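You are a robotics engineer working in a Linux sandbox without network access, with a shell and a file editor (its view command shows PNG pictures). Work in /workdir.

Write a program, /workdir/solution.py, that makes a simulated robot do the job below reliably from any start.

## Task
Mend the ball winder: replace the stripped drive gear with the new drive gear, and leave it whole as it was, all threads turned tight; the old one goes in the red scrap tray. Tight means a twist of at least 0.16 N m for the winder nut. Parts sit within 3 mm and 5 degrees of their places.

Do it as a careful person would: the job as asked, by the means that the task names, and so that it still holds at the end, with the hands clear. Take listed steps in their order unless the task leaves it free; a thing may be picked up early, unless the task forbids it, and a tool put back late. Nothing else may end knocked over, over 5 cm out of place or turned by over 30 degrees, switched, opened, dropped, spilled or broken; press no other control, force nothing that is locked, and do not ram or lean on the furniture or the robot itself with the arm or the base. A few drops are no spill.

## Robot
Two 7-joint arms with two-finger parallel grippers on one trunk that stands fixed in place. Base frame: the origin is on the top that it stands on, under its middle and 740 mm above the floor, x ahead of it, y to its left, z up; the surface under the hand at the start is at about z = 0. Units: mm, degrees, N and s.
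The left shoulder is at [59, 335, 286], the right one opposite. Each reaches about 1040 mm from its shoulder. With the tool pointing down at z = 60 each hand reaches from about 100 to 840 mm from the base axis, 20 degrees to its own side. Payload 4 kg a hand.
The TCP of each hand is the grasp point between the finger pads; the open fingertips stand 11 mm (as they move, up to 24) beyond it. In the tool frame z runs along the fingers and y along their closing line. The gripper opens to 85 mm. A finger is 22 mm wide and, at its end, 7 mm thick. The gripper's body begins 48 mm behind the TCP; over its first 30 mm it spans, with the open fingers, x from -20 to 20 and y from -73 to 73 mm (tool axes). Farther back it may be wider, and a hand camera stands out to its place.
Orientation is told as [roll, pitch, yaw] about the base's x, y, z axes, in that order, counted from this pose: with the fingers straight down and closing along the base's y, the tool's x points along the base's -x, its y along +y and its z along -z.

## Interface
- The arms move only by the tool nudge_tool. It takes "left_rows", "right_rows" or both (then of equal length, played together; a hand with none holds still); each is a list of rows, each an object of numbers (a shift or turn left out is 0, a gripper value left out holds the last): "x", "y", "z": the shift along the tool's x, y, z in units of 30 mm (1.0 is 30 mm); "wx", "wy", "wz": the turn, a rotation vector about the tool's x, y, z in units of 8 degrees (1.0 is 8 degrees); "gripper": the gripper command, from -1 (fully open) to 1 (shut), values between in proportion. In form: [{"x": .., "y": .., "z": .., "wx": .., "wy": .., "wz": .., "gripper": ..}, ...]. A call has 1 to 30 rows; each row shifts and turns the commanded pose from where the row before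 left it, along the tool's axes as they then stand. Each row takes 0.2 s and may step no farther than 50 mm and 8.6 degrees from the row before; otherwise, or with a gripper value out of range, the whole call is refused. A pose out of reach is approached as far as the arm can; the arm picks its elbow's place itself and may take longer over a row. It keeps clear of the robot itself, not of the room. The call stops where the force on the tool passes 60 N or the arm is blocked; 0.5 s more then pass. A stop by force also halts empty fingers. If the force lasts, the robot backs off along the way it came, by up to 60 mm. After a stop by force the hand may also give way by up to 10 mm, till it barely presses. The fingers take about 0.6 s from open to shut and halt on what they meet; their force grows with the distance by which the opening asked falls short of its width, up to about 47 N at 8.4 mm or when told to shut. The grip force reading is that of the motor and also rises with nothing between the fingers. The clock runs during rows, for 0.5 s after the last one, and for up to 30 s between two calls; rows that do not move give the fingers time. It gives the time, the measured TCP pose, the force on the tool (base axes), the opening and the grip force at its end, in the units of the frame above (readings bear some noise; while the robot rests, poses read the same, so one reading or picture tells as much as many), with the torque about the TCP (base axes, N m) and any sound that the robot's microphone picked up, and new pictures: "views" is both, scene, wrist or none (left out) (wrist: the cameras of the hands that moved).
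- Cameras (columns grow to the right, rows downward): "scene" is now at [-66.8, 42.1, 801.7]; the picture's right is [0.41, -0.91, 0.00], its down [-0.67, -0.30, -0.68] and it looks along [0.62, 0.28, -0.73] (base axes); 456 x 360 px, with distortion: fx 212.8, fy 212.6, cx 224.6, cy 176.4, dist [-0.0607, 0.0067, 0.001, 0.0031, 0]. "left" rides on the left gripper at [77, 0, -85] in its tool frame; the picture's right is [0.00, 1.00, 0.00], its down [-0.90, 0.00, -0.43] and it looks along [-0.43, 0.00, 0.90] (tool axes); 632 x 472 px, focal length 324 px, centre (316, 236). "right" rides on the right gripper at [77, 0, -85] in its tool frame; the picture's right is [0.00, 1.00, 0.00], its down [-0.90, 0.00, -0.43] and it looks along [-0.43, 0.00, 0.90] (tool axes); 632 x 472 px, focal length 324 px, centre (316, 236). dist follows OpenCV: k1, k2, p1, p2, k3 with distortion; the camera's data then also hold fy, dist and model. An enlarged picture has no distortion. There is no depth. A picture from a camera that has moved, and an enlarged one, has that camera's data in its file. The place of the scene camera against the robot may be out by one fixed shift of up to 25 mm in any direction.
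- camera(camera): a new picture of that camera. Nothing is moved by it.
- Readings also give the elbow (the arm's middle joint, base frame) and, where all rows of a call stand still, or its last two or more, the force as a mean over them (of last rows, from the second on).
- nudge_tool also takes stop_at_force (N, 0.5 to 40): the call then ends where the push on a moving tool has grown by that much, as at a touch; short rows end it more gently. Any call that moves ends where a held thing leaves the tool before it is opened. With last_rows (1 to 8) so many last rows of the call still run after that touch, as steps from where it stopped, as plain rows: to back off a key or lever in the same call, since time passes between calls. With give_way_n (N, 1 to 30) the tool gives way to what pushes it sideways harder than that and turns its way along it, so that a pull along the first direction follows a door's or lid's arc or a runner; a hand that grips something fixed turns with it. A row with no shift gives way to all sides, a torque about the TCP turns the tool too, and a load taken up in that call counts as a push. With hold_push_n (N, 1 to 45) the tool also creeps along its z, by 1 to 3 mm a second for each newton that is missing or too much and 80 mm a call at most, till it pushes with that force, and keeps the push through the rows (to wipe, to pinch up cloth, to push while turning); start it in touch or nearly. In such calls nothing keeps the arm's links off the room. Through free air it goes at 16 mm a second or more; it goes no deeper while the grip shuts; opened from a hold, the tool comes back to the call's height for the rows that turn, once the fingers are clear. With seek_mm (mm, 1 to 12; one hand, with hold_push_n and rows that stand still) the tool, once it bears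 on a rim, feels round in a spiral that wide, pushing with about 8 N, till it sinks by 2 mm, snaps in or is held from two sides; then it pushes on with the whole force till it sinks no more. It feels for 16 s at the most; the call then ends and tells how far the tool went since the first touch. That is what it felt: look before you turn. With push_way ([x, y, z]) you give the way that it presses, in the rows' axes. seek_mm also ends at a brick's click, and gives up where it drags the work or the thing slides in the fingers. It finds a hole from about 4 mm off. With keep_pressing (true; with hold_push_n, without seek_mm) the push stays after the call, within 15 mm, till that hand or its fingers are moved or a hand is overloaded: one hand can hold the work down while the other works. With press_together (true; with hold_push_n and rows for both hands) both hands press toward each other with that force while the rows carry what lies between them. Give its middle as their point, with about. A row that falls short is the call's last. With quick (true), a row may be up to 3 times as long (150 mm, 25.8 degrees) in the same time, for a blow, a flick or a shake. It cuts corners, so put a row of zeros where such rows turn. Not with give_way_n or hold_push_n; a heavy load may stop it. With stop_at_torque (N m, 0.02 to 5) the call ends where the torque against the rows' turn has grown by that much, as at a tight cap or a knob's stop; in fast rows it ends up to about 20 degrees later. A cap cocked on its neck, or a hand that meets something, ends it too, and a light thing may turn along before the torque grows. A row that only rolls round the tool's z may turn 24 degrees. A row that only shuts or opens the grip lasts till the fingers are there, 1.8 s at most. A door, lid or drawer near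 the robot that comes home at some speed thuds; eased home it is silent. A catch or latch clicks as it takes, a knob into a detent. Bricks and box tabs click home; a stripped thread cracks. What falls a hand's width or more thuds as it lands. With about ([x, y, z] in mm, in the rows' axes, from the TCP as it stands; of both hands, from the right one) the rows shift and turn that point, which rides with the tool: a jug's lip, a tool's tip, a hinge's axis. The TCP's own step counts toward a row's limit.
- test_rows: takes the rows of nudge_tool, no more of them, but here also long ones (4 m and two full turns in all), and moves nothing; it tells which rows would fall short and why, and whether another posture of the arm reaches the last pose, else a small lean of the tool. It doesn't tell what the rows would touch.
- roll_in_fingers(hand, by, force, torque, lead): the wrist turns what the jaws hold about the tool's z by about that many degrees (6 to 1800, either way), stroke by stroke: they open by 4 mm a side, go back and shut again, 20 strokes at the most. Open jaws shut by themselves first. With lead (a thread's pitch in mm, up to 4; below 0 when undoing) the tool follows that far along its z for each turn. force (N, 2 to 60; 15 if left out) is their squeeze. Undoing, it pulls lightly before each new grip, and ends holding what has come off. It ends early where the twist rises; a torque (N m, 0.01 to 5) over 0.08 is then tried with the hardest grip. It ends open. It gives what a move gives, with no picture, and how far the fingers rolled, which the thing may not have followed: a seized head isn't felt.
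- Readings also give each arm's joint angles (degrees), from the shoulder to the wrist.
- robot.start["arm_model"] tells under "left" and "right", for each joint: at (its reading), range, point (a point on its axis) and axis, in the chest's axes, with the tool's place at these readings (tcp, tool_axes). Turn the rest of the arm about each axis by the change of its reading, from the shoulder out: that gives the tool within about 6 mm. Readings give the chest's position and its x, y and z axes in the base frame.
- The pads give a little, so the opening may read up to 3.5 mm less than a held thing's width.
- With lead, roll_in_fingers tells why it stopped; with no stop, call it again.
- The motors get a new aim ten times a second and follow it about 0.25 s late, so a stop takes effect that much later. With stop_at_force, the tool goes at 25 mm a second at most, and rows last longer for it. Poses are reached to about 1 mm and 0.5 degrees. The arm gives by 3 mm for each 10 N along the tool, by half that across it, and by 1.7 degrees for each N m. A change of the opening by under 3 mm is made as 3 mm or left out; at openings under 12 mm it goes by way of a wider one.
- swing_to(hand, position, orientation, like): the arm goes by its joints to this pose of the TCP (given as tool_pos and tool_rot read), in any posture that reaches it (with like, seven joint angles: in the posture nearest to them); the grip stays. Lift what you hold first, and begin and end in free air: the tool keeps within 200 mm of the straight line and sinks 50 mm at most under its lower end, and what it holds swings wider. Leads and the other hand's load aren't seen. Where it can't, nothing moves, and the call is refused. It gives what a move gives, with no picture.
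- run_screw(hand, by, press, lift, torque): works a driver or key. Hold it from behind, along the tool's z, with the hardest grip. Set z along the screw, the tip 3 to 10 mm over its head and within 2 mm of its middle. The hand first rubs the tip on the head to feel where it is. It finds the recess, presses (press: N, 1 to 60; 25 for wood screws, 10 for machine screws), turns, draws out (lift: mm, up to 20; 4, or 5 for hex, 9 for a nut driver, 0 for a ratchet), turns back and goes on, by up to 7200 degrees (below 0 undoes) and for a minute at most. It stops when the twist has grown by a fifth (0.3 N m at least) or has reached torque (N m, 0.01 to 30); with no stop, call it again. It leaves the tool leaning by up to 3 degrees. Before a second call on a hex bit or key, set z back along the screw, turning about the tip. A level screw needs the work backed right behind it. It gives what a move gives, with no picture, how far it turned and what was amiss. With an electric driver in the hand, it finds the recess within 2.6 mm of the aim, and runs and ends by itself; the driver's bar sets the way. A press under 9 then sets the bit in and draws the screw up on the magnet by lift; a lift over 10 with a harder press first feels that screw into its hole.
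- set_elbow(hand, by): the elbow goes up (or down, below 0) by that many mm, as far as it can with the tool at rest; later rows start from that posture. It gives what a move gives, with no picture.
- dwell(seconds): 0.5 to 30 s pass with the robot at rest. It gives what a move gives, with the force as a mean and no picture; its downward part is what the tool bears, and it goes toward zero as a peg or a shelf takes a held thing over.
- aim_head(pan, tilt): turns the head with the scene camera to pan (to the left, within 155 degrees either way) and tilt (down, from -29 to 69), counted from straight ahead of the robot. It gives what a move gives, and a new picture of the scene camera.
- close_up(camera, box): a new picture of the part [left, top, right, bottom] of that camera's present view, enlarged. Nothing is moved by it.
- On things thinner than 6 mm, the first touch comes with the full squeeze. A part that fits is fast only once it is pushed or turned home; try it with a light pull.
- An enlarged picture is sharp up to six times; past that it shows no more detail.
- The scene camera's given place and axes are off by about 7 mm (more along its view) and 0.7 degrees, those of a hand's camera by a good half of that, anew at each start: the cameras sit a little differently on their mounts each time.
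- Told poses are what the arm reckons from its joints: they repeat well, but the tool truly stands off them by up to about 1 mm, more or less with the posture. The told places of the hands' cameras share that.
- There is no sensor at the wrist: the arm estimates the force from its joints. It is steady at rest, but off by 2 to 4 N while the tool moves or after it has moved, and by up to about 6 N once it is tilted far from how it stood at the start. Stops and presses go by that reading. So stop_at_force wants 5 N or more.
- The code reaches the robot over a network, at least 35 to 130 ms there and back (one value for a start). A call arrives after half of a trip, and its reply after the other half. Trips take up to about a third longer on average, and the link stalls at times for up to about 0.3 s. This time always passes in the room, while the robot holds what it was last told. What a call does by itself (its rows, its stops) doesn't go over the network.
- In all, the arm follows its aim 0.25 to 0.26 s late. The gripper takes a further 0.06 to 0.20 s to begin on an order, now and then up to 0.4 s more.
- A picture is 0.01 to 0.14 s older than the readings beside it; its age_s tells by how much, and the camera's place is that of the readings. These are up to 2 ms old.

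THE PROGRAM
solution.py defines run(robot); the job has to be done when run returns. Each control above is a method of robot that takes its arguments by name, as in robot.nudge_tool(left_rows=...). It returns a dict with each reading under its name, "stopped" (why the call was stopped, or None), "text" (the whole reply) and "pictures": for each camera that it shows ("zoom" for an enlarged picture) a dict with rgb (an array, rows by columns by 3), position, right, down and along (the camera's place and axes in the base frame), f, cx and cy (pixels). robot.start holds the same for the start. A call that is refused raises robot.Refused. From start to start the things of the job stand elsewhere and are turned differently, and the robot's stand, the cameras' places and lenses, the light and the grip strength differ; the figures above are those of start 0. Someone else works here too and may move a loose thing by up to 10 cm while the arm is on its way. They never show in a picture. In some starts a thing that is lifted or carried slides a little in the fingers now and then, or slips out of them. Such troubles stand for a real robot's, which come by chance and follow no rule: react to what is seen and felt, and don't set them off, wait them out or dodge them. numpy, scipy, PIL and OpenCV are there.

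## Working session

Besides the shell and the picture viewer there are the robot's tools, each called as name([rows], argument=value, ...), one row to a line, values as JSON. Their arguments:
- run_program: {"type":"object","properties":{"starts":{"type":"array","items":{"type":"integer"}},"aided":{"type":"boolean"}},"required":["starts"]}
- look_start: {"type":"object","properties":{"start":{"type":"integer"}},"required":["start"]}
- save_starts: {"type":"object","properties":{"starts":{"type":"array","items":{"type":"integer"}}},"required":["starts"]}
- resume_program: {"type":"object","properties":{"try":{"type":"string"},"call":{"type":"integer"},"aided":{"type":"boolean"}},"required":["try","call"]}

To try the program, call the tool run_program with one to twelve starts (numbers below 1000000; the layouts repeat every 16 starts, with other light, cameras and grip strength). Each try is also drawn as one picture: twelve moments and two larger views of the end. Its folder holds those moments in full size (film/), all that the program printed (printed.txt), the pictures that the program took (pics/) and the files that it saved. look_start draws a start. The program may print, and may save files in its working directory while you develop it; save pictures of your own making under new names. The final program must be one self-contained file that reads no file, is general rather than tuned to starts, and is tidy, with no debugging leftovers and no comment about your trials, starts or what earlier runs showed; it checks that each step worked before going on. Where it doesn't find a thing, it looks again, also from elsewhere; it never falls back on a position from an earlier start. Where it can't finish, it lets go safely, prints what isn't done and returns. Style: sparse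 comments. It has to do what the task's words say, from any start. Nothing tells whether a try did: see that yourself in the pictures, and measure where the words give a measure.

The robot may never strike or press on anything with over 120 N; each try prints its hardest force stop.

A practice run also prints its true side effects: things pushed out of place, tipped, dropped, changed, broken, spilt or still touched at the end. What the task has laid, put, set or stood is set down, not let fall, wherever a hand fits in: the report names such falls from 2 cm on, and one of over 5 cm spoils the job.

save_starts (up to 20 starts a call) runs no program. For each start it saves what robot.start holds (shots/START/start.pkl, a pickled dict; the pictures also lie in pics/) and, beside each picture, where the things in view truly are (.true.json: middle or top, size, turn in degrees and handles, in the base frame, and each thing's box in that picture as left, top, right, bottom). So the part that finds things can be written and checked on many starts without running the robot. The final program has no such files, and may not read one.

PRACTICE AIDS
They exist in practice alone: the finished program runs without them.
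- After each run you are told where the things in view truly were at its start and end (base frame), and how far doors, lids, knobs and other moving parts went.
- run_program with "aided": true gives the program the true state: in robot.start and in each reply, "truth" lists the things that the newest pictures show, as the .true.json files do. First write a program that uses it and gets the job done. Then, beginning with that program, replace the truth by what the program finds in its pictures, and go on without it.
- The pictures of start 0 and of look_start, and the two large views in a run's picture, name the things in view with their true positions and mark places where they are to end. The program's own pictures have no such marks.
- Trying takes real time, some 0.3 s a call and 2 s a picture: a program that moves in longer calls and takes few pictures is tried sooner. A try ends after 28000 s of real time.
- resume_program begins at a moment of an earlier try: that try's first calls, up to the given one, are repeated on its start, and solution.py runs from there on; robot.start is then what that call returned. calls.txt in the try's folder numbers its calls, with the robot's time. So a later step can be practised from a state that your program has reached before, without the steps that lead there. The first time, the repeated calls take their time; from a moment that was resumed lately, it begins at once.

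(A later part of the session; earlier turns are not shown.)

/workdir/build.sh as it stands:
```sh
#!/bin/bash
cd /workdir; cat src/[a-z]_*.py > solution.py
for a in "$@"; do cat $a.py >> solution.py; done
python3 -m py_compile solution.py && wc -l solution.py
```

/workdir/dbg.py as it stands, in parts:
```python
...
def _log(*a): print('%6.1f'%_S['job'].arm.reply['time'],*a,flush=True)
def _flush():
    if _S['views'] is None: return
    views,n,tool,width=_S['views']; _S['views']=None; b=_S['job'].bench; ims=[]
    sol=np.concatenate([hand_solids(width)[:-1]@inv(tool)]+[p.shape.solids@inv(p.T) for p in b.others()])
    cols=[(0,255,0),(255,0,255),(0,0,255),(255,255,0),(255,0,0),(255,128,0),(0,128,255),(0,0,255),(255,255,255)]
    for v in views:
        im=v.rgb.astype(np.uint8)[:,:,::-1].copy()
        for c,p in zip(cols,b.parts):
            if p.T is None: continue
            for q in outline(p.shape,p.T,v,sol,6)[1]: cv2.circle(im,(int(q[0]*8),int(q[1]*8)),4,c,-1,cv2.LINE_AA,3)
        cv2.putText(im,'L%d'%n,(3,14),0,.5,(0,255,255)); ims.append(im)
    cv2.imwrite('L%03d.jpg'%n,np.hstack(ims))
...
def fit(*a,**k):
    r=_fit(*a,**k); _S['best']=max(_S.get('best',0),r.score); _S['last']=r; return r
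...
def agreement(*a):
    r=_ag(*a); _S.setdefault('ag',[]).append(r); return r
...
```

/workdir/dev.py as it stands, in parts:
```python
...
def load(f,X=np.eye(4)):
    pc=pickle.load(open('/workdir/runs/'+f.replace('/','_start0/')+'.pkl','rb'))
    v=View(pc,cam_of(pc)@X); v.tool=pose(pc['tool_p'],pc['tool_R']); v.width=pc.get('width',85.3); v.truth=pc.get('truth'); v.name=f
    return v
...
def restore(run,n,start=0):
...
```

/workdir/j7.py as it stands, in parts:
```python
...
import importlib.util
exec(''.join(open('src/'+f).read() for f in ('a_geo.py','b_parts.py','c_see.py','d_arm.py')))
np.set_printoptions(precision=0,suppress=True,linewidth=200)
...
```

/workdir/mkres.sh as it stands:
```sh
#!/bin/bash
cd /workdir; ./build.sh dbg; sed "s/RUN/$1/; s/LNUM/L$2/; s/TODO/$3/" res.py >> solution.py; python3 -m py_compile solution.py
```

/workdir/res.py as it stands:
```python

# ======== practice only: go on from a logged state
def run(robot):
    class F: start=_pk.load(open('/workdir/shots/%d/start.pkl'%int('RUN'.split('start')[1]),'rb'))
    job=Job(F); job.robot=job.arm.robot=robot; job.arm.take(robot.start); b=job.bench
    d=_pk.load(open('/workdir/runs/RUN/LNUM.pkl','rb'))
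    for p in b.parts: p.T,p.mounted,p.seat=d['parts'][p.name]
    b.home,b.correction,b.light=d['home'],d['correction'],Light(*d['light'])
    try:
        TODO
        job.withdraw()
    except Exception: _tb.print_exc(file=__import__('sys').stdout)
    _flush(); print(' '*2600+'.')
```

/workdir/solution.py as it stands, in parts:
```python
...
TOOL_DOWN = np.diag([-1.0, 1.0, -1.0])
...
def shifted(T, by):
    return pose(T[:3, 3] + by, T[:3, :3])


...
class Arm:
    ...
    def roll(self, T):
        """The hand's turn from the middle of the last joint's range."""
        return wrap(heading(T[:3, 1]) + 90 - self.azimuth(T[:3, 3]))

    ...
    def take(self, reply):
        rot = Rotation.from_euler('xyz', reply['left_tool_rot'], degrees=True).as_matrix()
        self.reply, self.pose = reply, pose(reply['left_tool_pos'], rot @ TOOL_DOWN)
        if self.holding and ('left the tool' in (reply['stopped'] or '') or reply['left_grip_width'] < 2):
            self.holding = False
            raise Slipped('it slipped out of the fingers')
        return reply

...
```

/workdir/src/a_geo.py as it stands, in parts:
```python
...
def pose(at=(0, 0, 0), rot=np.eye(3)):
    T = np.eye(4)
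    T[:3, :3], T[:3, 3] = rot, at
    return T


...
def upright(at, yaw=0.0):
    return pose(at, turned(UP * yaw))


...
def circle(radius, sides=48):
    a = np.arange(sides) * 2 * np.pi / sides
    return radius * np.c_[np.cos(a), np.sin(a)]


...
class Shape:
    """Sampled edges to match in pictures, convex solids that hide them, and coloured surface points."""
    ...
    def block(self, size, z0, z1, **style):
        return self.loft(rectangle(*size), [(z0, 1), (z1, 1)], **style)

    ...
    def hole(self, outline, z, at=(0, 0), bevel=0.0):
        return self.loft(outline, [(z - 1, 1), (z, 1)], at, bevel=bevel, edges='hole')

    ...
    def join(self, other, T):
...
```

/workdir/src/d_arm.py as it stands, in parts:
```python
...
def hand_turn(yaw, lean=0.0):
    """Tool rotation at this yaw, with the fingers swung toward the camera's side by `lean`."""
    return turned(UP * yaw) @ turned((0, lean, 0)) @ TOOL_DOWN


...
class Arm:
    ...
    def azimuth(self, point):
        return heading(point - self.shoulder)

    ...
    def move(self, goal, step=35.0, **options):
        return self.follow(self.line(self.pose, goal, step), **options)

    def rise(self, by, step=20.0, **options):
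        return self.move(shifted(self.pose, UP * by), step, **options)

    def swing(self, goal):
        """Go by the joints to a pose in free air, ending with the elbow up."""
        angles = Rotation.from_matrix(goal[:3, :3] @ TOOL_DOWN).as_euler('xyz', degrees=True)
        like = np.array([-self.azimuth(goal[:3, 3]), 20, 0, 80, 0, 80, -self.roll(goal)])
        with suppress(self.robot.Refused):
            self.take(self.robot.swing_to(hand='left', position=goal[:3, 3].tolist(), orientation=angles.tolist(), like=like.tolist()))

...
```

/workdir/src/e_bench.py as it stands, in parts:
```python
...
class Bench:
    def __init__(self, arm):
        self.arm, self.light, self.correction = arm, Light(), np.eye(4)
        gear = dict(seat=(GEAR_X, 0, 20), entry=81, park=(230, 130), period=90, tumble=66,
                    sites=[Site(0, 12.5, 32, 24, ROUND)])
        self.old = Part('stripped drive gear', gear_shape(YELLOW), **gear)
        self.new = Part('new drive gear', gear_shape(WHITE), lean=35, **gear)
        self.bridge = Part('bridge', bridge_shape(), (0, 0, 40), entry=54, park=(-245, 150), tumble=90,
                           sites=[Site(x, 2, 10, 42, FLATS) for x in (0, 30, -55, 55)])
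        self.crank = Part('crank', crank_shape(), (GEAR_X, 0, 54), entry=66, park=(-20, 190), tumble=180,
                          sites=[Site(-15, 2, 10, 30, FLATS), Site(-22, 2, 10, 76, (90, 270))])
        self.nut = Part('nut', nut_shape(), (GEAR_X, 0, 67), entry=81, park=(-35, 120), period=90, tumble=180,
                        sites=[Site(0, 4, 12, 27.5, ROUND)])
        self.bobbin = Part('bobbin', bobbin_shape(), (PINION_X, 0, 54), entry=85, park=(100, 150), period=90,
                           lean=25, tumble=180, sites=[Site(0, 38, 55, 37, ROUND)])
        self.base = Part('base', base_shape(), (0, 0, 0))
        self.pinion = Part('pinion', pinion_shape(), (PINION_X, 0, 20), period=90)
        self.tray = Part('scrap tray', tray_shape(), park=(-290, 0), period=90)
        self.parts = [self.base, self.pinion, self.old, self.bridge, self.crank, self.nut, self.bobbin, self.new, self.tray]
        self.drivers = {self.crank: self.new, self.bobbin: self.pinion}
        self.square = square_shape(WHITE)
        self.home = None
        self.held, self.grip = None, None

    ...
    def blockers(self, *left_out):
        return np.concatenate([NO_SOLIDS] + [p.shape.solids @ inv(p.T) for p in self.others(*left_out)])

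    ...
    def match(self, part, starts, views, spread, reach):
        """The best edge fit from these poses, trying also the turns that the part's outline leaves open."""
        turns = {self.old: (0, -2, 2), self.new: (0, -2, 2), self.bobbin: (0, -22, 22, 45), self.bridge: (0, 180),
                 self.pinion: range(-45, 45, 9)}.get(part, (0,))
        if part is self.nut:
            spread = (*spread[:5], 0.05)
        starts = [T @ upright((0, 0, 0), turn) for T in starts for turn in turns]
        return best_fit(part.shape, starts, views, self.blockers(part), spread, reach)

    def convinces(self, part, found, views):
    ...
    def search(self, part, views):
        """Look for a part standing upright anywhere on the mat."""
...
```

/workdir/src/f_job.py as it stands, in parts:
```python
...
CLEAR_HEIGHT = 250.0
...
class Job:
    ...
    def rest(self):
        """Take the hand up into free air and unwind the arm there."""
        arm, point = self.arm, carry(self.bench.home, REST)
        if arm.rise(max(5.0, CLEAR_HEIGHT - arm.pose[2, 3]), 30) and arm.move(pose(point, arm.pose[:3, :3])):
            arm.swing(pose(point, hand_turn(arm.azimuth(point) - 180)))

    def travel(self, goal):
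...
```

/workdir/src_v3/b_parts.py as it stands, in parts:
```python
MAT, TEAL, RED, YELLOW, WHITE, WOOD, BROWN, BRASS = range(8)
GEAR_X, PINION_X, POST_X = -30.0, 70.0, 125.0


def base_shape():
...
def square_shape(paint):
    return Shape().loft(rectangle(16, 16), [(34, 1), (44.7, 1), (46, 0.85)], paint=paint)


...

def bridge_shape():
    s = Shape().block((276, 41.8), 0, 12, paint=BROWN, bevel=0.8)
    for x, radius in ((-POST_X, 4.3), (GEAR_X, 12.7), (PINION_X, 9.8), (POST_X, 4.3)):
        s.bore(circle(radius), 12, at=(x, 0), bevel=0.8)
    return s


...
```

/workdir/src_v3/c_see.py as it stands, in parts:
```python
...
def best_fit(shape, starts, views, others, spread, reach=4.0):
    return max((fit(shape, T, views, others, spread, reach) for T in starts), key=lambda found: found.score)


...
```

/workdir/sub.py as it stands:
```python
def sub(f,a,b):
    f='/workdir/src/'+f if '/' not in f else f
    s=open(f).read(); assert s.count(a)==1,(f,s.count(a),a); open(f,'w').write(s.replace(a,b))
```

View /tmp/m.png

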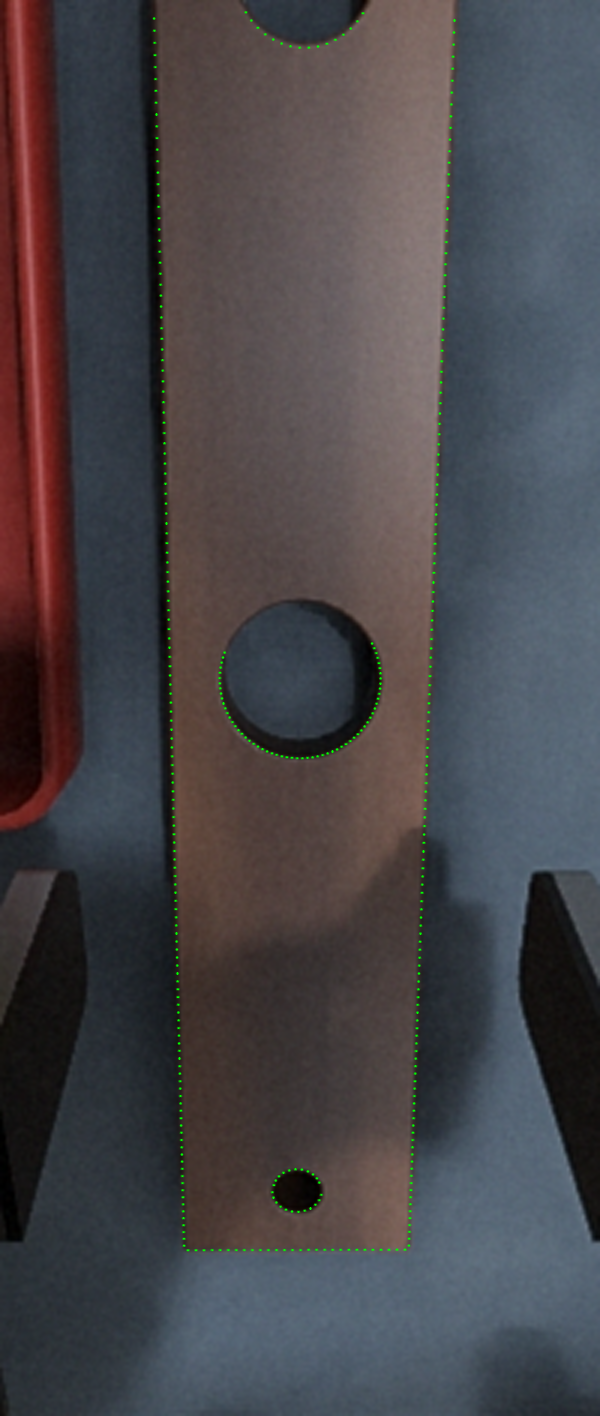

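```bash
cd /workdir && python3 - <<'EOF'
exec(open('sub.py').read())
sub('b_parts.py','''def bridge_shape():
    s = Shape().block((276, 41.8), 0, 12, paint=BROWN, bevel=0.8)
    for x, radius in ((-POST_X, 4.3), (GEAR_X, 12.7), (PINION_X, 9.8), (POST_X, 4.3)):
''','''def bearings_shape():
    s = Shape()
    for x, radius in BEARINGS:
        s.hole(circle(radius), 12, at=(x, 0), bevel=0.8)
    return s


def bridge_shape():
    s = Shape().block((276, 41.8), 0, 12, paint=BROWN, bevel=0.8)
    for x, radius in ((-POST_X, 4.3), *BEARINGS, (POST_X, 4.3)):
''')
sub('b_parts.py','''GEAR_X, PINION_X, POST_X = -30.0, 70.0, 125.0
''','''GEAR_X, PINION_X, POST_X = -30.0, 70.0, 125.0
BEARINGS = (GEAR_X, 12.7), (PINION_X, 9.8)
''')
sub('e_bench.py','''        self.square = square_shape(WHITE)
''','''        self.square, self.bearings = square_shape(WHITE), bearings_shape()
''')
sub('e_bench.py','''        starts = [T @ upright((0, 0, 0), turn) for T in starts for turn in turns]
        return best_fit(part.shape, starts, views, self.blockers(part), spread, reach)
''','''        others = self.blockers(part)
        fits = [fit(part.shape, T @ upright((0, 0, 0), turn), views, others, spread, reach) for T in starts for turn in turns]
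        if part is self.bridge:
            return max(fits, key=lambda found: found.score + agreement(self.bearings, found.T, views[0], others))
        return max(fits, key=lambda found: found.score)
''')
sub('f_job.py','''        if arm.rise(max(5.0, CLEAR_HEIGHT - arm.pose[2, 3]), 30) and arm.move(pose(point, arm.pose[:3, :3])):
            arm.swing(pose(point, hand_turn(arm.azimuth(point) - 180)))
''','''        goal = pose(point, hand_turn(arm.azimuth(point) - 180))
        if arm.rise(max(5.0, CLEAR_HEIGHT - arm.pose[2, 3]), 30) and arm.move(goal):
            arm.swing(goal)
''')
EOF
cat > /tmp/t.py <<'EOF'
exec(open('/workdir/dev.py').read())
import re
for run in sorted(glob.glob('/workdir/runs/02[01349]*')):
    name=os.path.basename(run); st=int(name.split('start')[1]); L=None; out=[]
    for line in open(run+'/printed.txt'):
        m=re.search(r'LOOK L(\d+)',line)
        if m: L=int(m.group(1))
        if re.search('(measure|search) bridge True',line):
            j,b,views=restore(name,L,st%16); p=b.bridge
            if p.T is None or b.held is p: continue
            o=b.blockers(p)
            F=[fit(p.shape,p.T@upright((0,0,0),t),views,o,(4,4,.6,.15,.15,4),4) for t in (0,180)]
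            out.append('%d: %.2f/%.2f %.2f/%.2f'%(L,F[0].score,F[1].score,*[agreement(b.bearings,f.T,views[0],o) for f in F]))
    print(name,' | '.join(out))
EOF
python3 /tmp/t.py
```

```text
020_start0 
020_start5 19: 0.85/0.72 0.77/0.01 | 21: 0.71/0.58 0.84/0.01 | 29: 0.74/0.62 0.81/0.01 | 31: 0.81/0.71 0.67/0.01
021_start0 18: 0.85/0.75 0.65/0.04 | 20: 0.74/0.62 0.81/0.05 | 29: 0.11/0.32 0.00/0.02
021_start10 18: 0.88/0.77 0.77/0.02 | 20: 0.76/0.63 0.85/0.01 | 28: 0.74/0.62 0.80/0.04 | 30: 0.80/0.72 0.56/0.03
021_start7 18: 0.87/0.75 0.82/0.04 | 20: 0.75/0.64 0.86/0.03 | 30: 0.81/0.69 0.82/0.02 | 32: 0.85/0.75 0.75/0.05
023_start0 18: 0.84/0.73 0.70/0.03 | 20: 0.72/0.60 0.83/0.02 | 31: 0.73/0.62 0.78/0.01 | 33: 0.77/0.70 0.47/0.03
023_start15 18: 0.89/0.77 0.85/0.06 | 20: 0.72/0.61 0.89/0.06 | 28: 0.79/0.67 0.86/0.02 | 31: 0.87/0.76 0.73/0.06
023_start3 18: 0.84/0.73 0.76/0.05 | 20: 0.70/0.62 0.84/0.05 | 27: 0.79/0.67 0.83/0.02 | 29: 0.83/0.74 0.67/0.03
023_start9 18: 0.87/0.73 0.84/0.04 | 20: 0.64/0.61 0.84/0.05 | 27: 0.77/0.65 0.82/0.01 | 29: 0.85/0.73 0.78/0.03
024_start1 34: 0.76/0.69 0.32/0.02 | 38: 0.76/0.69 0.41/0.02 | 42: 0.58/0.50 0.62/0.01 | 44: 0.73/0.62 0.71/0.02 | 65: 0.73/0.60 0.79/0.02 | 69: 0.65/0.58 0.47/0.01 | 72: 0.78/0.73 0.50/0.02
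024_start2 39: 0.81/0.70 0.68/0.04 | 43: 0.72/0.60 0.85/0.06 | 45: 0.74/0.61 0.86/0.04 | 64: 0.73/0.61 0.80/0.06 | 68: 0.60/0.49 0.78/0.02 | 74: 0.78/0.67 0.59/0.04
024_start4 31: 0.79/0.69 0.68/0.05 | 35: 0.66/0.57 0.68/0.01 | 37: 0.65/0.55 0.71/0.05 | 55: 0.30/0.29 0.03/0.04 | 56: 0.66/0.55 0.77/0.05 | 60: 0.73/0.61 0.62/0.01 | 73: 0.71/0.58 0.76/0.01 | 74: 0.69/0.58 0.77/0.03 | 76: 0.71/0.67 0.38/0.04
029_start13 4: 0.66/0.60 0.39/0.02 | 14: 0.72/0.72 0.01/0.02 | 17: 0.11/0.12 0.05/0.05 | 18: 0.76/0.78 0.58/0.02 | 19: 0.63/0.72 0.02/0.59 | 20: 0.74/0.77 0.57/0.01 | 21: 0.64/0.73 0.02/0.58 | 22: 0.74/0.78 0.57/0.02 | 23: 0.62/0.70 0.03/0.58 | 24: 0.82/0.78 0.80/0.03 | 25: 0.75/0.74 0.75/0.02 | 27: 0.81/0.73 0.63/0.01
```

```bash
cd /workdir; ./mkres.sh 026_start11 043 "job.scrap()"
```

```text
1842 solution.py
```

resume_program(try="026_start11", call=259, aided=true)

```text
start 11: the program ran to its end; ended at 516 s after 25 calls; force stops 0; side effects: none; picture: runs/030_start11/film.png
truly, at the start (base frame, mm): new drive gear middle [840.0, 711.0, 34.0], turned 95.0 degrees; winder bridge middle [693.0, 453.0, 57.0], turned -135.0 degrees; winder crank middle [656.0, 415.0, 88.0], turned -135.0 degrees; winder bobbin middle [742.0, 502.0, 103.0], turned -135.0 degrees; winder nut middle [672.0, 431.0, 86.0], turned -135.0 degrees; stripped drive gear middle [672.0, 431.0, 54.0], turned -135.0 degrees; red scrap tray top [488.0, 247.0, 15.0], turned 45.0 degrees; scrap tray middle [488.0, 247.0, 22.0], turned -135.0 degrees; winder board middle [651.0, 495.0, 11.0], turned -135.0 degrees; ball winder base middle [693.0, 453.0, 70.0], turned -135.0 degrees
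truly, at the end (base frame, mm): new drive gear middle [840.0, 711.0, 34.0], turned 95.0 degrees; winder bridge middle [411.0, 382.0, 17.0], turned -135.0 degrees; winder crank middle [544.0, 573.0, 34.0], turned 14.0 degrees; winder bobbin middle [658.0, 629.0, 49.0], turned 135.0 degrees; winder nut middle [581.0, 509.0, 19.0], turned -4.0 degrees; stripped drive gear middle [488.0, 247.0, 38.0], turned 180.0 degrees; red scrap tray top [488.0, 247.0, 15.0], turned 45.0 degrees; winder board middle [651.0, 495.0, 11.0], turned -135.0 degrees; ball winder base middle [693.0, 452.0, 70.0], turned -135.0 degrees; scrap tray middle [488.0, 247.0, 22.0], turned -135.0 degrees
                                                                                                                                                                                                                                                                                                                                                                                                                                                                                                                                                                                                                                                                                                                                                                                                                                                                                                                                                                                                                                                                                                                                                                                                                                                                                                                                                                                                                                                                                                                                                                                                                                                                                                                                                                                   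                                                                                                                                                                                                                                                                                                                                                                                                                                                                                                                                                                                                                                                                                                                                                                                                               .
```

```bash
cd /workdir && cut -c1-200 runs/030_start11/printed.txt | head -60; ./mkres.sh 024_start1 107 "job.put_on(b.bobbin)"
```

```text
 476.6 PICK stripped drive gear 
 476.6    plan stripped drive gear lean 0 w 24 slants 39 0 rolls 42 12 end [-290.59    0.14    4.      0.      0.    -45.08]
 476.6 REST from [3.1, 31.4, -38.3, 115.8, 77.0, 66.0, -134.2]
 484.7    rested [-13.7, 18.7, 0.2, 70.3, 0.1, 91.0, 0.6] time: 484.7 | left_tool_pos: [496.2, 437.0, 380.4] | left_tool_rot: [-0.1, 0.0, -166.6] | left_ft_force: [-0.3, 0.9, 0.3] | left_ft_torque: [-
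 489.1 LOOK L1 [-76.19  -4.6  133.8 ] roll 42 slack 248 cpu 1.2
 489.1    conv stripped drive gear True score 0.59 seen 509 paint 0.94 share 0.79 [-51.72  -0.95  64.46   5.9  -38.88   0.68]
 489.1    measure stripped drive gear True [-51.72  -0.95  64.46   5.9  -38.88   0.68] ERR [-0.1  -0.62 -1.15] yaw 0.2 tilt 39
 490.1       moved True to z 133.8 err [-0.27  0.8  -0.1 ] 0.12 F [-0.4, 1.6, 0.3]
 492.0       moved True to z 98.8 err [ 0.23 -1.   -0.71] 0.12 F [-0.7, 2.4, 0.1]
 492.9       moved True to z 92.8 err [-0.07  0.8   0.09] 0.12 F [1.0, 1.4, -0.5]
 496.1       moved True to z 128.7 err [ 0.3  -1.2   0.58] 0.14 F [0.2, 1.4, -4.1]
 496.1 DISCARD stripped drive gear 
 500.9 LOOK L2 [-290.1    -1.04   65.4 ] roll 12 slack 288 cpu 1.5
 500.9    held stripped drive gear True 0.71 change [-0.06 -0.01  0.03] [ 0.01  0.24 -0.01] ERR [-0.38 -0.08 -0.4 ] yaw 0.3 tilt 0
 500.9    conv scrap tray True score 0.72 seen 489 paint 0.69 share 0.36 [-290.36    0.21   -0.35    0.13   -0.03    0.06]
 500.9    measure scrap tray True [-290.36    0.21   -0.35    0.13   -0.03    0.06] ERR [-0.19 -0.4  -0.75] yaw -0.0 tilt 0
 503.9    lower gap -0.5 F [-0.2, 0.9, -0.8] lateral [-0.21 -0.34]
 503.9    release width 23.9
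 507.5 LOOK L3 [-289.89    0.73   81.1 ] roll 11 slack 284 cpu 1.7
 507.5    conv stripped drive gear True score 0.70 seen 585 paint 0.83 share 0.90 [-290.78   -0.14    3.59   -0.2     0.06  -45.09]
 507.5    measure stripped drive gear True [-290.78   -0.14    3.59   -0.2     0.06  -45.09] ERR [-0.56 -0.66 -0.81] yaw -0.2 tilt 0
 507.5    release width 40.3
 510.2 REST from [9.6, 28.9, -1.7, 103.1, 1.1, 48.0, -11.5]
 516.0    rested [-12.1, 18.7, 2.9, 70.2, -0.8, 91.2, 1.5] time: 516.0 | left_tool_pos: [495.9, 437.9, 381.0] | left_tool_rot: [-0.1, 0.0, -166.7] | left_ft_force: [0.4, 0.6, -0.1] | left_ft_torque: [
                                                                                                                                                                                                        
1842 solution.py
```

resume_program(try="024_start1", call=665, aided=true)

```text
start 1: the program ran to its end; ended at 1414 s after 126 calls; force stops 0; side effects: none; picture: runs/031_start1/film.png
truly, at the start (base frame, mm): new drive gear middle [844.0, 699.0, 34.0], turned 71.0 degrees; winder bridge middle [693.0, 453.0, 57.0], turned -135.0 degrees; winder crank middle [656.0, 415.0, 88.0], turned -135.0 degrees; winder bobbin middle [742.0, 502.0, 103.0], turned -135.0 degrees; winder nut middle [672.0, 431.0, 86.0], turned -135.0 degrees; stripped drive gear middle [672.0, 431.0, 54.0], turned -135.0 degrees; red scrap tray top [488.0, 247.0, 15.0], turned 45.0 degrees; winder board middle [651.0, 495.0, 11.0], turned -135.0 degrees; ball winder base middle [693.0, 453.0, 70.0], turned -135.0 degrees; scrap tray middle [488.0, 247.0, 22.0], turned -135.0 degrees
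truly, at the end (base frame, mm): new drive gear middle [672.0, 432.0, 54.0], turned -51.0 degrees; winder bridge middle [693.0, 453.0, 57.0], turned -135.0 degrees; winder crank middle [654.0, 418.0, 88.0], turned -141.0 degrees; winder bobbin middle [743.0, 503.0, 103.0], turned 45.0 degrees; winder nut middle [672.0, 432.0, 86.0], turned -49.0 degrees; stripped drive gear middle [488.0, 247.0, 38.0], turned -171.0 degrees; red scrap tray top [488.0, 247.0, 15.0], turned 45.0 degrees; winder board middle [651.0, 495.0, 11.0], turned -135.0 degrees; ball winder base middle [693.0, 453.0, 70.0], turned -135.0 degrees; scrap tray middle [488.0, 247.0, 22.0], turned -135.0 degrees
                                                                                                                                                                                                                                                                                                                                                                                                                                                                                                                                                                                                                                                                                                                                                                                                                                                                                                                                                                                                                                                                                                                                                                                                                                                                                                                                                                                                                                                                                                                                                                                                                                                                                                                                                                              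                                                                                                                                                                                                                                                                                                                                                                                                                                                                                                                                                                                                                                                                                                                                                                                                                    .
```

```bash
cd /workdir; grep -v "moved\|conv\|winder" runs/031_start1/printed.txt | cut -c1-190 | head -120
```

```text
1172.6 PUT_ON bobbin 
1172.6 PICK bobbin 
bobbin: there is no way to take the bobbin; trying again
1172.6 RECOVER bobbin 
1172.6    release width 85.1
1177.8 FIND bobbin 
1177.8 EXAMINE bobbin 
1181.0 LOOK L1 [  45.09 -112.25  232.94] roll 0 slack 20 cpu 2.8
1183.2    STOP None  F [0.7, 0.6, 0.0] g 85.1  ['left hand out of reach, approached as far as the arm can: row 4 (row 4: joint 4 at its end (1 is at the shoulder); short by 2.0 mm and 4.0 de
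1183.2 REST from [-6.2, 68.0, -25.0, 4.5, 27.6, 100.1, -24.6]
1189.8    rested [-15.1, 18.5, -1.6, 70.5, 0.7, 91.0, 0.6] time: 1189.8 | left_tool_pos: [494.4, 438.2, 380.3] | left_tool_rot: [-0.2, 0.0, -167.0] | left_ft_force: [1.2, -0.6, -0.5] | left_
1195.0 LOOK L2 [ 77.15 -45.19 214.24] roll 124 slack 30 cpu 3.0
1200.8 LOOK L3 [ -58.48 -139.12  185.14] roll 47 slack 155 cpu 3.2
1200.8    locate bobbin True [ 112.32 -132.91   27.3    63.62  -90.82  -32.09] mounted False spot [  77. -140.] ERR [ 0.25 -0.33 -1.21] yaw 6.3 tilt 109
1200.8 PICK bobbin {'rough': True}
1200.8    plan bobbin lean 89 w 7 slants 30 30 rolls -36 -13 end [119.9  179.45  38.39  91.46 -58.59  -1.91]
1214.6 LOOK L4 [  91.49 -130.46  117.64] roll -36 slack 84 cpu 11.4
1214.6    measure bobbin True [ 112.22 -133.04   27.68   81.59  -79.25  -46.49] ERR [ 0.16 -0.31 -0.94] yaw 14.0 tilt 109
1214.6    plan bobbin lean 89 w 7 slants 30 30 rolls -36 -21 end [123.74 176.4   38.57  99.02 -47.57 -22.08]
1223.3 PARK bobbin 
1229.7 LOOK L5 [105.5  165.9  103.34] roll -20 slack 208 cpu 12.5
1229.7    held bobbin True 0.52 change [ 0.14 -3.6  -3.64] [-1.13  0.62 -0.14] ERR [ 0.12  0.18 -2.26] yaw 14.4 tilt 107
1233.2    lower gap -0.6 F [1.2, 2.0, 0.6] lateral [ 0.27 -0.91]
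1233.2    release width 7.2
1237.1 LOOK L6 [103.8  167.17 129.54] roll -24 slack 220 cpu 13.0
1237.1    measure bobbin True [124.34 178.79  38.31  98.87 -45.17 -22.78] ERR [-0.26  0.07  0.43] yaw 15.4 tilt 106
1237.1 PICK bobbin 
1237.1    plan bobbin lean 75 w 37 slants 34 63 rolls -113 -11 end [ 93.25 153.9    7.07  10.88   6.28  59.77]
1246.4 LOOK L7 [ 84.95 137.53  77.44] roll -113 slack 155 cpu 15.6
1246.4    measure bobbin True [125.01 179.95  35.93  75.09 -75.67   6.18] ERR [ 0.48  0.9  -1.28] yaw -0.3 tilt 106
1246.4    plan bobbin lean 75 w 37 slants 32 63 rolls -112 4 end [ 92.47 152.02   7.06  14.01   3.75 119.49]
1256.2 PARK bobbin 
1258.2    STOP stopped in row 5 (left hand): the held thing left the tool; the commanded pose is now the   F [0.2, 1.3, -1.7] g 0.0  []
bobbin: it slipped out of the fingers; trying again
1258.2 RECOVER bobbin 
1258.2    release width 0.0
1261.0 FIND bobbin 
1261.0 EXAMINE bobbin 
1266.9 LOOK L8 [ 58.97 166.57 232.94] roll -0 slack 134 cpu 18.3
1272.2 LOOK L9 [ 97.88 247.14 213.54] roll 101 slack 70 cpu 18.5
1278.4 LOOK L10 [-37.54 153.57 185.04] roll 23 slack 365 cpu 18.6
1278.4    locate bobbin True [107.85 166.79  35.74  78.38 -71.42   8.76] mounted False spot [ 99. 153.] ERR [-0.3  -0.04 -1.06] yaw 5.6 tilt 106
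1278.4 PICK bobbin 
1278.4    plan bobbin lean 58 w 37 slants 48 58 rolls 75 123 end [100. 150.   0.   0.   0.  60.]
1278.4 REST from [37.9, 37.7, 67.9, 123.2, 79.9, -11.9, -117.7]
1312.6    rested [29.3, 31.7, 79.9, 72.6, 148.6, -99.3, -150.2] time: 1312.6 | left_tool_pos: [493.6, 438.1, 380.2] | left_tool_rot: [-0.3, 0.1, -166.8] | left_ft_force: [-0.3, 1.3, -0.7] | 
1315.8    STOP None  F [-0.7, 1.7, 0.0] g 84.7  ['left hand out of reach, approached as far as the arm can: row 8 (row 8: joint 7 at its end (1 is at the shoulder); short by 10.0 mm and 3.0 
1315.8 REST from [29.2, 85.5, 122.1, 96.5, 94.5, -92.5, -175.3]
1336.7    rested [-12.0, 18.6, 3.2, 70.4, -1.0, 91.2, 1.8] time: 1336.7 | left_tool_pos: [494.7, 438.0, 380.6] | left_tool_rot: [0.0, -0.2, -166.8] | left_ft_force: [0.1, 1.0, -0.7] | left_f
1342.3 LOOK L11 [ 72.09 117.44  73.74] roll 76 slack 114 cpu 70.3
1342.3    measure bobbin True [108.34 167.04  36.23  48.42 -98.8   38.29] ERR [ 0.36  0.31 -1.19] yaw 16.6 tilt 106
1342.3    plan bobbin lean 58 w 37 slants 49 58 rolls 76 108 end [100. 150.   0.   0.   0.  90.]
1351.1 PARK bobbin 
1356.8 LOOK L12 [100.2  163.99  73.74] roll 107 slack 98 cpu 72.4
1356.8    held bobbin True 0.48 change [0.07 0.78 0.39] [-0.78  0.19  0.19] ERR [-0.23 -1.11  0.62] yaw 35.5 tilt 1
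1360.3    lower gap 1.7 F [-1.1, 0.1, 5.6] lateral [-1.05  0.08]
1360.3    release width 36.9
1364.4 LOOK L13 [ 99.78 165.4   99.64] roll 108 slack 100 cpu 72.8
1364.4    measure bobbin True [ 99.92 149.7    0.13   0.05  -0.02  68.6 ] ERR [ 0.28 -0.74 -0.91] yaw 13.6 tilt 0
1373.0 LOOK L14 [  7.8   39.19 167.34] roll 0 slack 233 cpu 73.1
1373.0    measure pinion True [70.46  0.01 20.66 -0.04 -0.07 -0.05] 
1373.0 PICK bobbin 
1373.0    plan bobbin lean 25 w 37 slants 25 25 rolls -33 1 end [70.7  -0.   53.65  0.01  0.   89.95]
1378.9 LOOK L15 [ 95.54 154.93 104.14] roll -33 slack 169 cpu 73.7
1378.9    measure bobbin True [ 99.84 150.31   0.18  -0.03  -0.02  54.47] ERR [ 0.18 -0.09 -0.87] yaw -0.6 tilt 0
1378.9    plan bobbin lean 25 w 37 slants 25 25 rolls 13 -29 end [70.7  -0.   53.65  0.01  0.01 -0.05]
1384.1 LOOK L16 [ 92.29 151.82 103.74] roll 13 slack 191 cpu 74.2
1384.1    measure bobbin True [100.08 150.5    0.25   0.01  -0.05  54.57] ERR [ 0.41  0.08 -0.79] yaw -0.5 tilt 0
1389.8 INSTALL bobbin 
1394.0 LOOK L17 [ 67.57   6.77 158.54] roll -29 slack 125 cpu 74.6
1394.0    held bobbin True 0.65 change [ 0.06 -0.    0.07] [-0.06 -0.07  0.07] ERR [-0.1  -0.37 -0.98] yaw -0.3 tilt 0
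1397.9    lower gap -0.5 F [0.0, 0.5, -0.3] lateral [-0.81  0.22]
1400.5    lower gap 0.7 F [-0.3, -0.6, 3.8] lateral [ 0.12 -0.11]
1400.5    release width 36.9
1404.5 LOOK L18 [ 67.43   7.06 158.84] roll -29 slack 126 cpu 74.9
1404.5    measure bobbin True [70.79  0.07 54.13 -0.13 -0.02 -0.35] ERR [-0.68 -0.32 -0.91] yaw -0.4 tilt 0
1404.5    release width 53.2
1407.8 REST from [-30.6, 45.3, -20.2, 64.3, 0.5, 51.0, 33.7]
1413.5    rested [-14.8, 18.7, -0.9, 70.4, 0.0, 91.0, 0.8] time: 1413.5 | left_tool_pos: [495.3, 438.0, 380.1] | left_tool_rot: [0.3, 0.0, -166.8] | left_ft_force: [0.3, 0.0, -0.5] | left_ft
                                                                                                                                                                                              
```

```bash
cd /workdir && grep -n -i "swing" runs/031_start1/calls.txt runs/029_start13/calls.txt | cut -c1-420
```

```text
runs/031_start1/calls.txt:675:675 1189.8 s swing_to
runs/031_start1/calls.txt:734:734 1336.7 s swing_to
runs/031_start1/calls.txt:790:790 1413.5 s swing_to
runs/029_start13/calls.txt:351:351 624.9 s swing_to
runs/029_start13/calls.txt:485:485 946.7 s swing_to
```

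```bash
cd /workdir && ./build.sh && cat >> solution.py <<'EOF'

def run(robot):
    import pickle
    class F: start=pickle.load(open('/workdir/shots/13/start.pkl','rb'))
    arm=Arm(F); arm.robot=robot; arm.take(robot.start)
    def J(tag): print(tag,arm.reply['time'],arm.reply['left_joint angles'],arm.reply['left_tool_pos'],arm.reply['left_tool_rot'],arm.reply['left_elbow'])
    point=np.array([495,438,380.]); goal=pose(point,hand_turn(arm.azimuth(point)-180))
    J('start'); arm.rise(50); arm.move(goal); J('neutral')
    def swing(goal):
        angles = Rotation.from_matrix(goal[:3, :3] @ TOOL_DOWN).as_euler('xyz', degrees=True)
        like = np.array([-arm.azimuth(goal[:3, 3]), 20, 0, 80, 0, 80, -arm.roll(goal)])
        try:
            arm.take(robot.swing_to(hand='left', position=goal[:3, 3].tolist(), orientation=angles.tolist(), like=like.tolist())); J('swung'); return True
        except robot.Refused as e: print('REFUSED',str(e)[:400])
    for d in ((0,0,0),(0,0,0),(0,0,0),(0,0,-80),(100,30,0),(100,30,60)):
        print(d)
        if swing(shifted(goal,np.array(d,float))): break
EOF
```

```text
1758 solution.py
```

resume_program(try="026_start13", call=340, aided=true)

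```text
start 13: the program ran to its end; ended at 615 s after 3 calls; force stops 0; side effects: none; picture: runs/032_start13/film.png
truly, at the start (base frame, mm): new drive gear middle [914.0, 628.0, 34.0], turned 105.0 degrees; winder bridge middle [693.0, 453.0, 57.0], turned -135.0 degrees; winder crank middle [656.0, 415.0, 88.0], turned -135.0 degrees; winder bobbin middle [742.0, 502.0, 103.0], turned -135.0 degrees; winder nut middle [672.0, 431.0, 86.0], turned -135.0 degrees; stripped drive gear middle [672.0, 431.0, 54.0], turned -135.0 degrees; red scrap tray top [488.0, 247.0, 15.0], turned 45.0 degrees; winder board middle [651.0, 495.0, 11.0], turned -135.0 degrees; ball winder base middle [693.0, 453.0, 70.0], turned -135.0 degrees
truly, at the end (base frame, mm): new drive gear middle [672.0, 431.0, 54.0], turned 135.0 degrees; winder bridge middle [517.0, 418.0, 31.0], turned -140.0 degrees; winder crank middle [545.0, 572.0, 34.0], turned -135.0 degrees; winder bobbin middle [658.0, 630.0, 49.0], turned 75.0 degrees; winder nut middle [579.0, 511.0, 19.0], turned -33.0 degrees; stripped drive gear middle [487.0, 247.0, 38.0], turned -99.0 degrees; red scrap tray top [487.0, 247.0, 15.0], turned 45.0 degrees; winder board middle [651.0, 495.0, 11.0], turned -135.0 degrees; ball winder base middle [693.0, 452.0, 70.0], turned -135.0 degrees; scrap tray middle [487.0, 247.0, 22.0], turned -135.0 degrees
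start 597.2 [71.7, 95.1, 131.3, 129.5, 102.0, -81.3, -164.5] [478.6, 326.7, 196.8] [-0.1, 44.8, -135.0] [206.1, -62.9, 244.0]
neutral 600.9 [29.8, 42.0, 98.1, 72.3, 135.7, -108.3, -139.1] [495.2, 438.9, 380.1] [0.0, 0.1, -167.0] [314.9, 199.0, 594.0]
(0, 0, 0)
swung 614.5 [-12.1, 18.7, 2.7, 70.4, -0.7, 91.2, 1.4] [495.1, 437.7, 380.1] [-0.2, -0.2, -166.7] [191.0, 363.9, 684.1]
```

```bash
cd /workdir && ./build.sh && python3 - <<'EOF'
import ast,re,collections
src=open('solution.py').read(); t=ast.parse(src)
names=collections.Counter(re.findall(r'[A-Za-z_]\w*',src))
for n in ast.walk(t):
    if isinstance(n,(ast.FunctionDef,ast.ClassDef)) and names[n.name]<2: print('unused def',n.name)
    if isinstance(n,(ast.Import,ast.ImportFrom)):
        for a in n.names:
            if names[a.asname or a.name]<2: print('unused import',a.name)
    if isinstance(n,ast.Name) and isinstance(n.ctx,ast.Store) and names[n.id]<2: print('unused name',n.id)
    if isinstance(n,ast.Attribute) and isinstance(n.ctx,ast.Store) and names[n.attr]<2: print('unused attr',n.attr)
for f in ast.walk(t):
    if isinstance(f,ast.FunctionDef):
        st={n.id for n in ast.walk(f) if isinstance(n,ast.Name) and isinstance(n.ctx,ast.Store)}|{a.arg for a in f.args.args}
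        ld={n.id for n in ast.walk(f) if isinstance(n,ast.Name) and isinstance(n.ctx,ast.Load)}
        if st-ld-{'_','self'}: print(f.name,st-ld-{'_','self'})
print(max(map(len,src.split('\n'))))
EOF
cp -r src src_v4; sed -i 's/^    _flush()$/    _flush(); print(" "*2600+".")/' dbg.py; tail -12 dbg.py; ./build.sh dbg
```

```text
1758 solution.py
unused def run
outline {'along'}
tray_places {'part'}
138
    _wrap(Job,_n,before=lambda s,p,*a,_n=_n,**k:_log(_n.upper(),p.name,k or ''))
_wrap(Job,'spin_nut',before=lambda s,t,n:_log('SPIN',n),after=lambda s,r,t,n:_log('   spun dz %.1f'%(s.arm.pose[2,3]-30-t[2,3])))
_wrap(Job,'release',before=lambda s:_log('   release width',s.arm.reply['left_grip_width']))
def _moved(s,r,goal,step=35.0,**k):
    if k: e=twist_of(inv(goal)@s.pose); _log('      moved',r,'to z %.1f'%_W(goal)[2],'err',s.pose[:3,3]-goal[:3,3],'%.2f'%np.linalg.norm(e[3:]),'F',s.reply['left_ft_force'])
_wrap(Arm,'move',after=_moved)
_run=run
def run(robot):
    try: _run(robot)
    except Exception: _tb.print_exc(file=__import__('sys').stdout)
    _flush(); print(" "*2600+".")
_wrap(Job,'rest',before=lambda s:_log('REST from',s.arm.reply['left_joint angles']),after=lambda s,r:_log('   rested',s.arm.reply['left_joint angles'],s.arm.reply['text'][:150].replace('\n',' | ')))
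1842 solution.py
```

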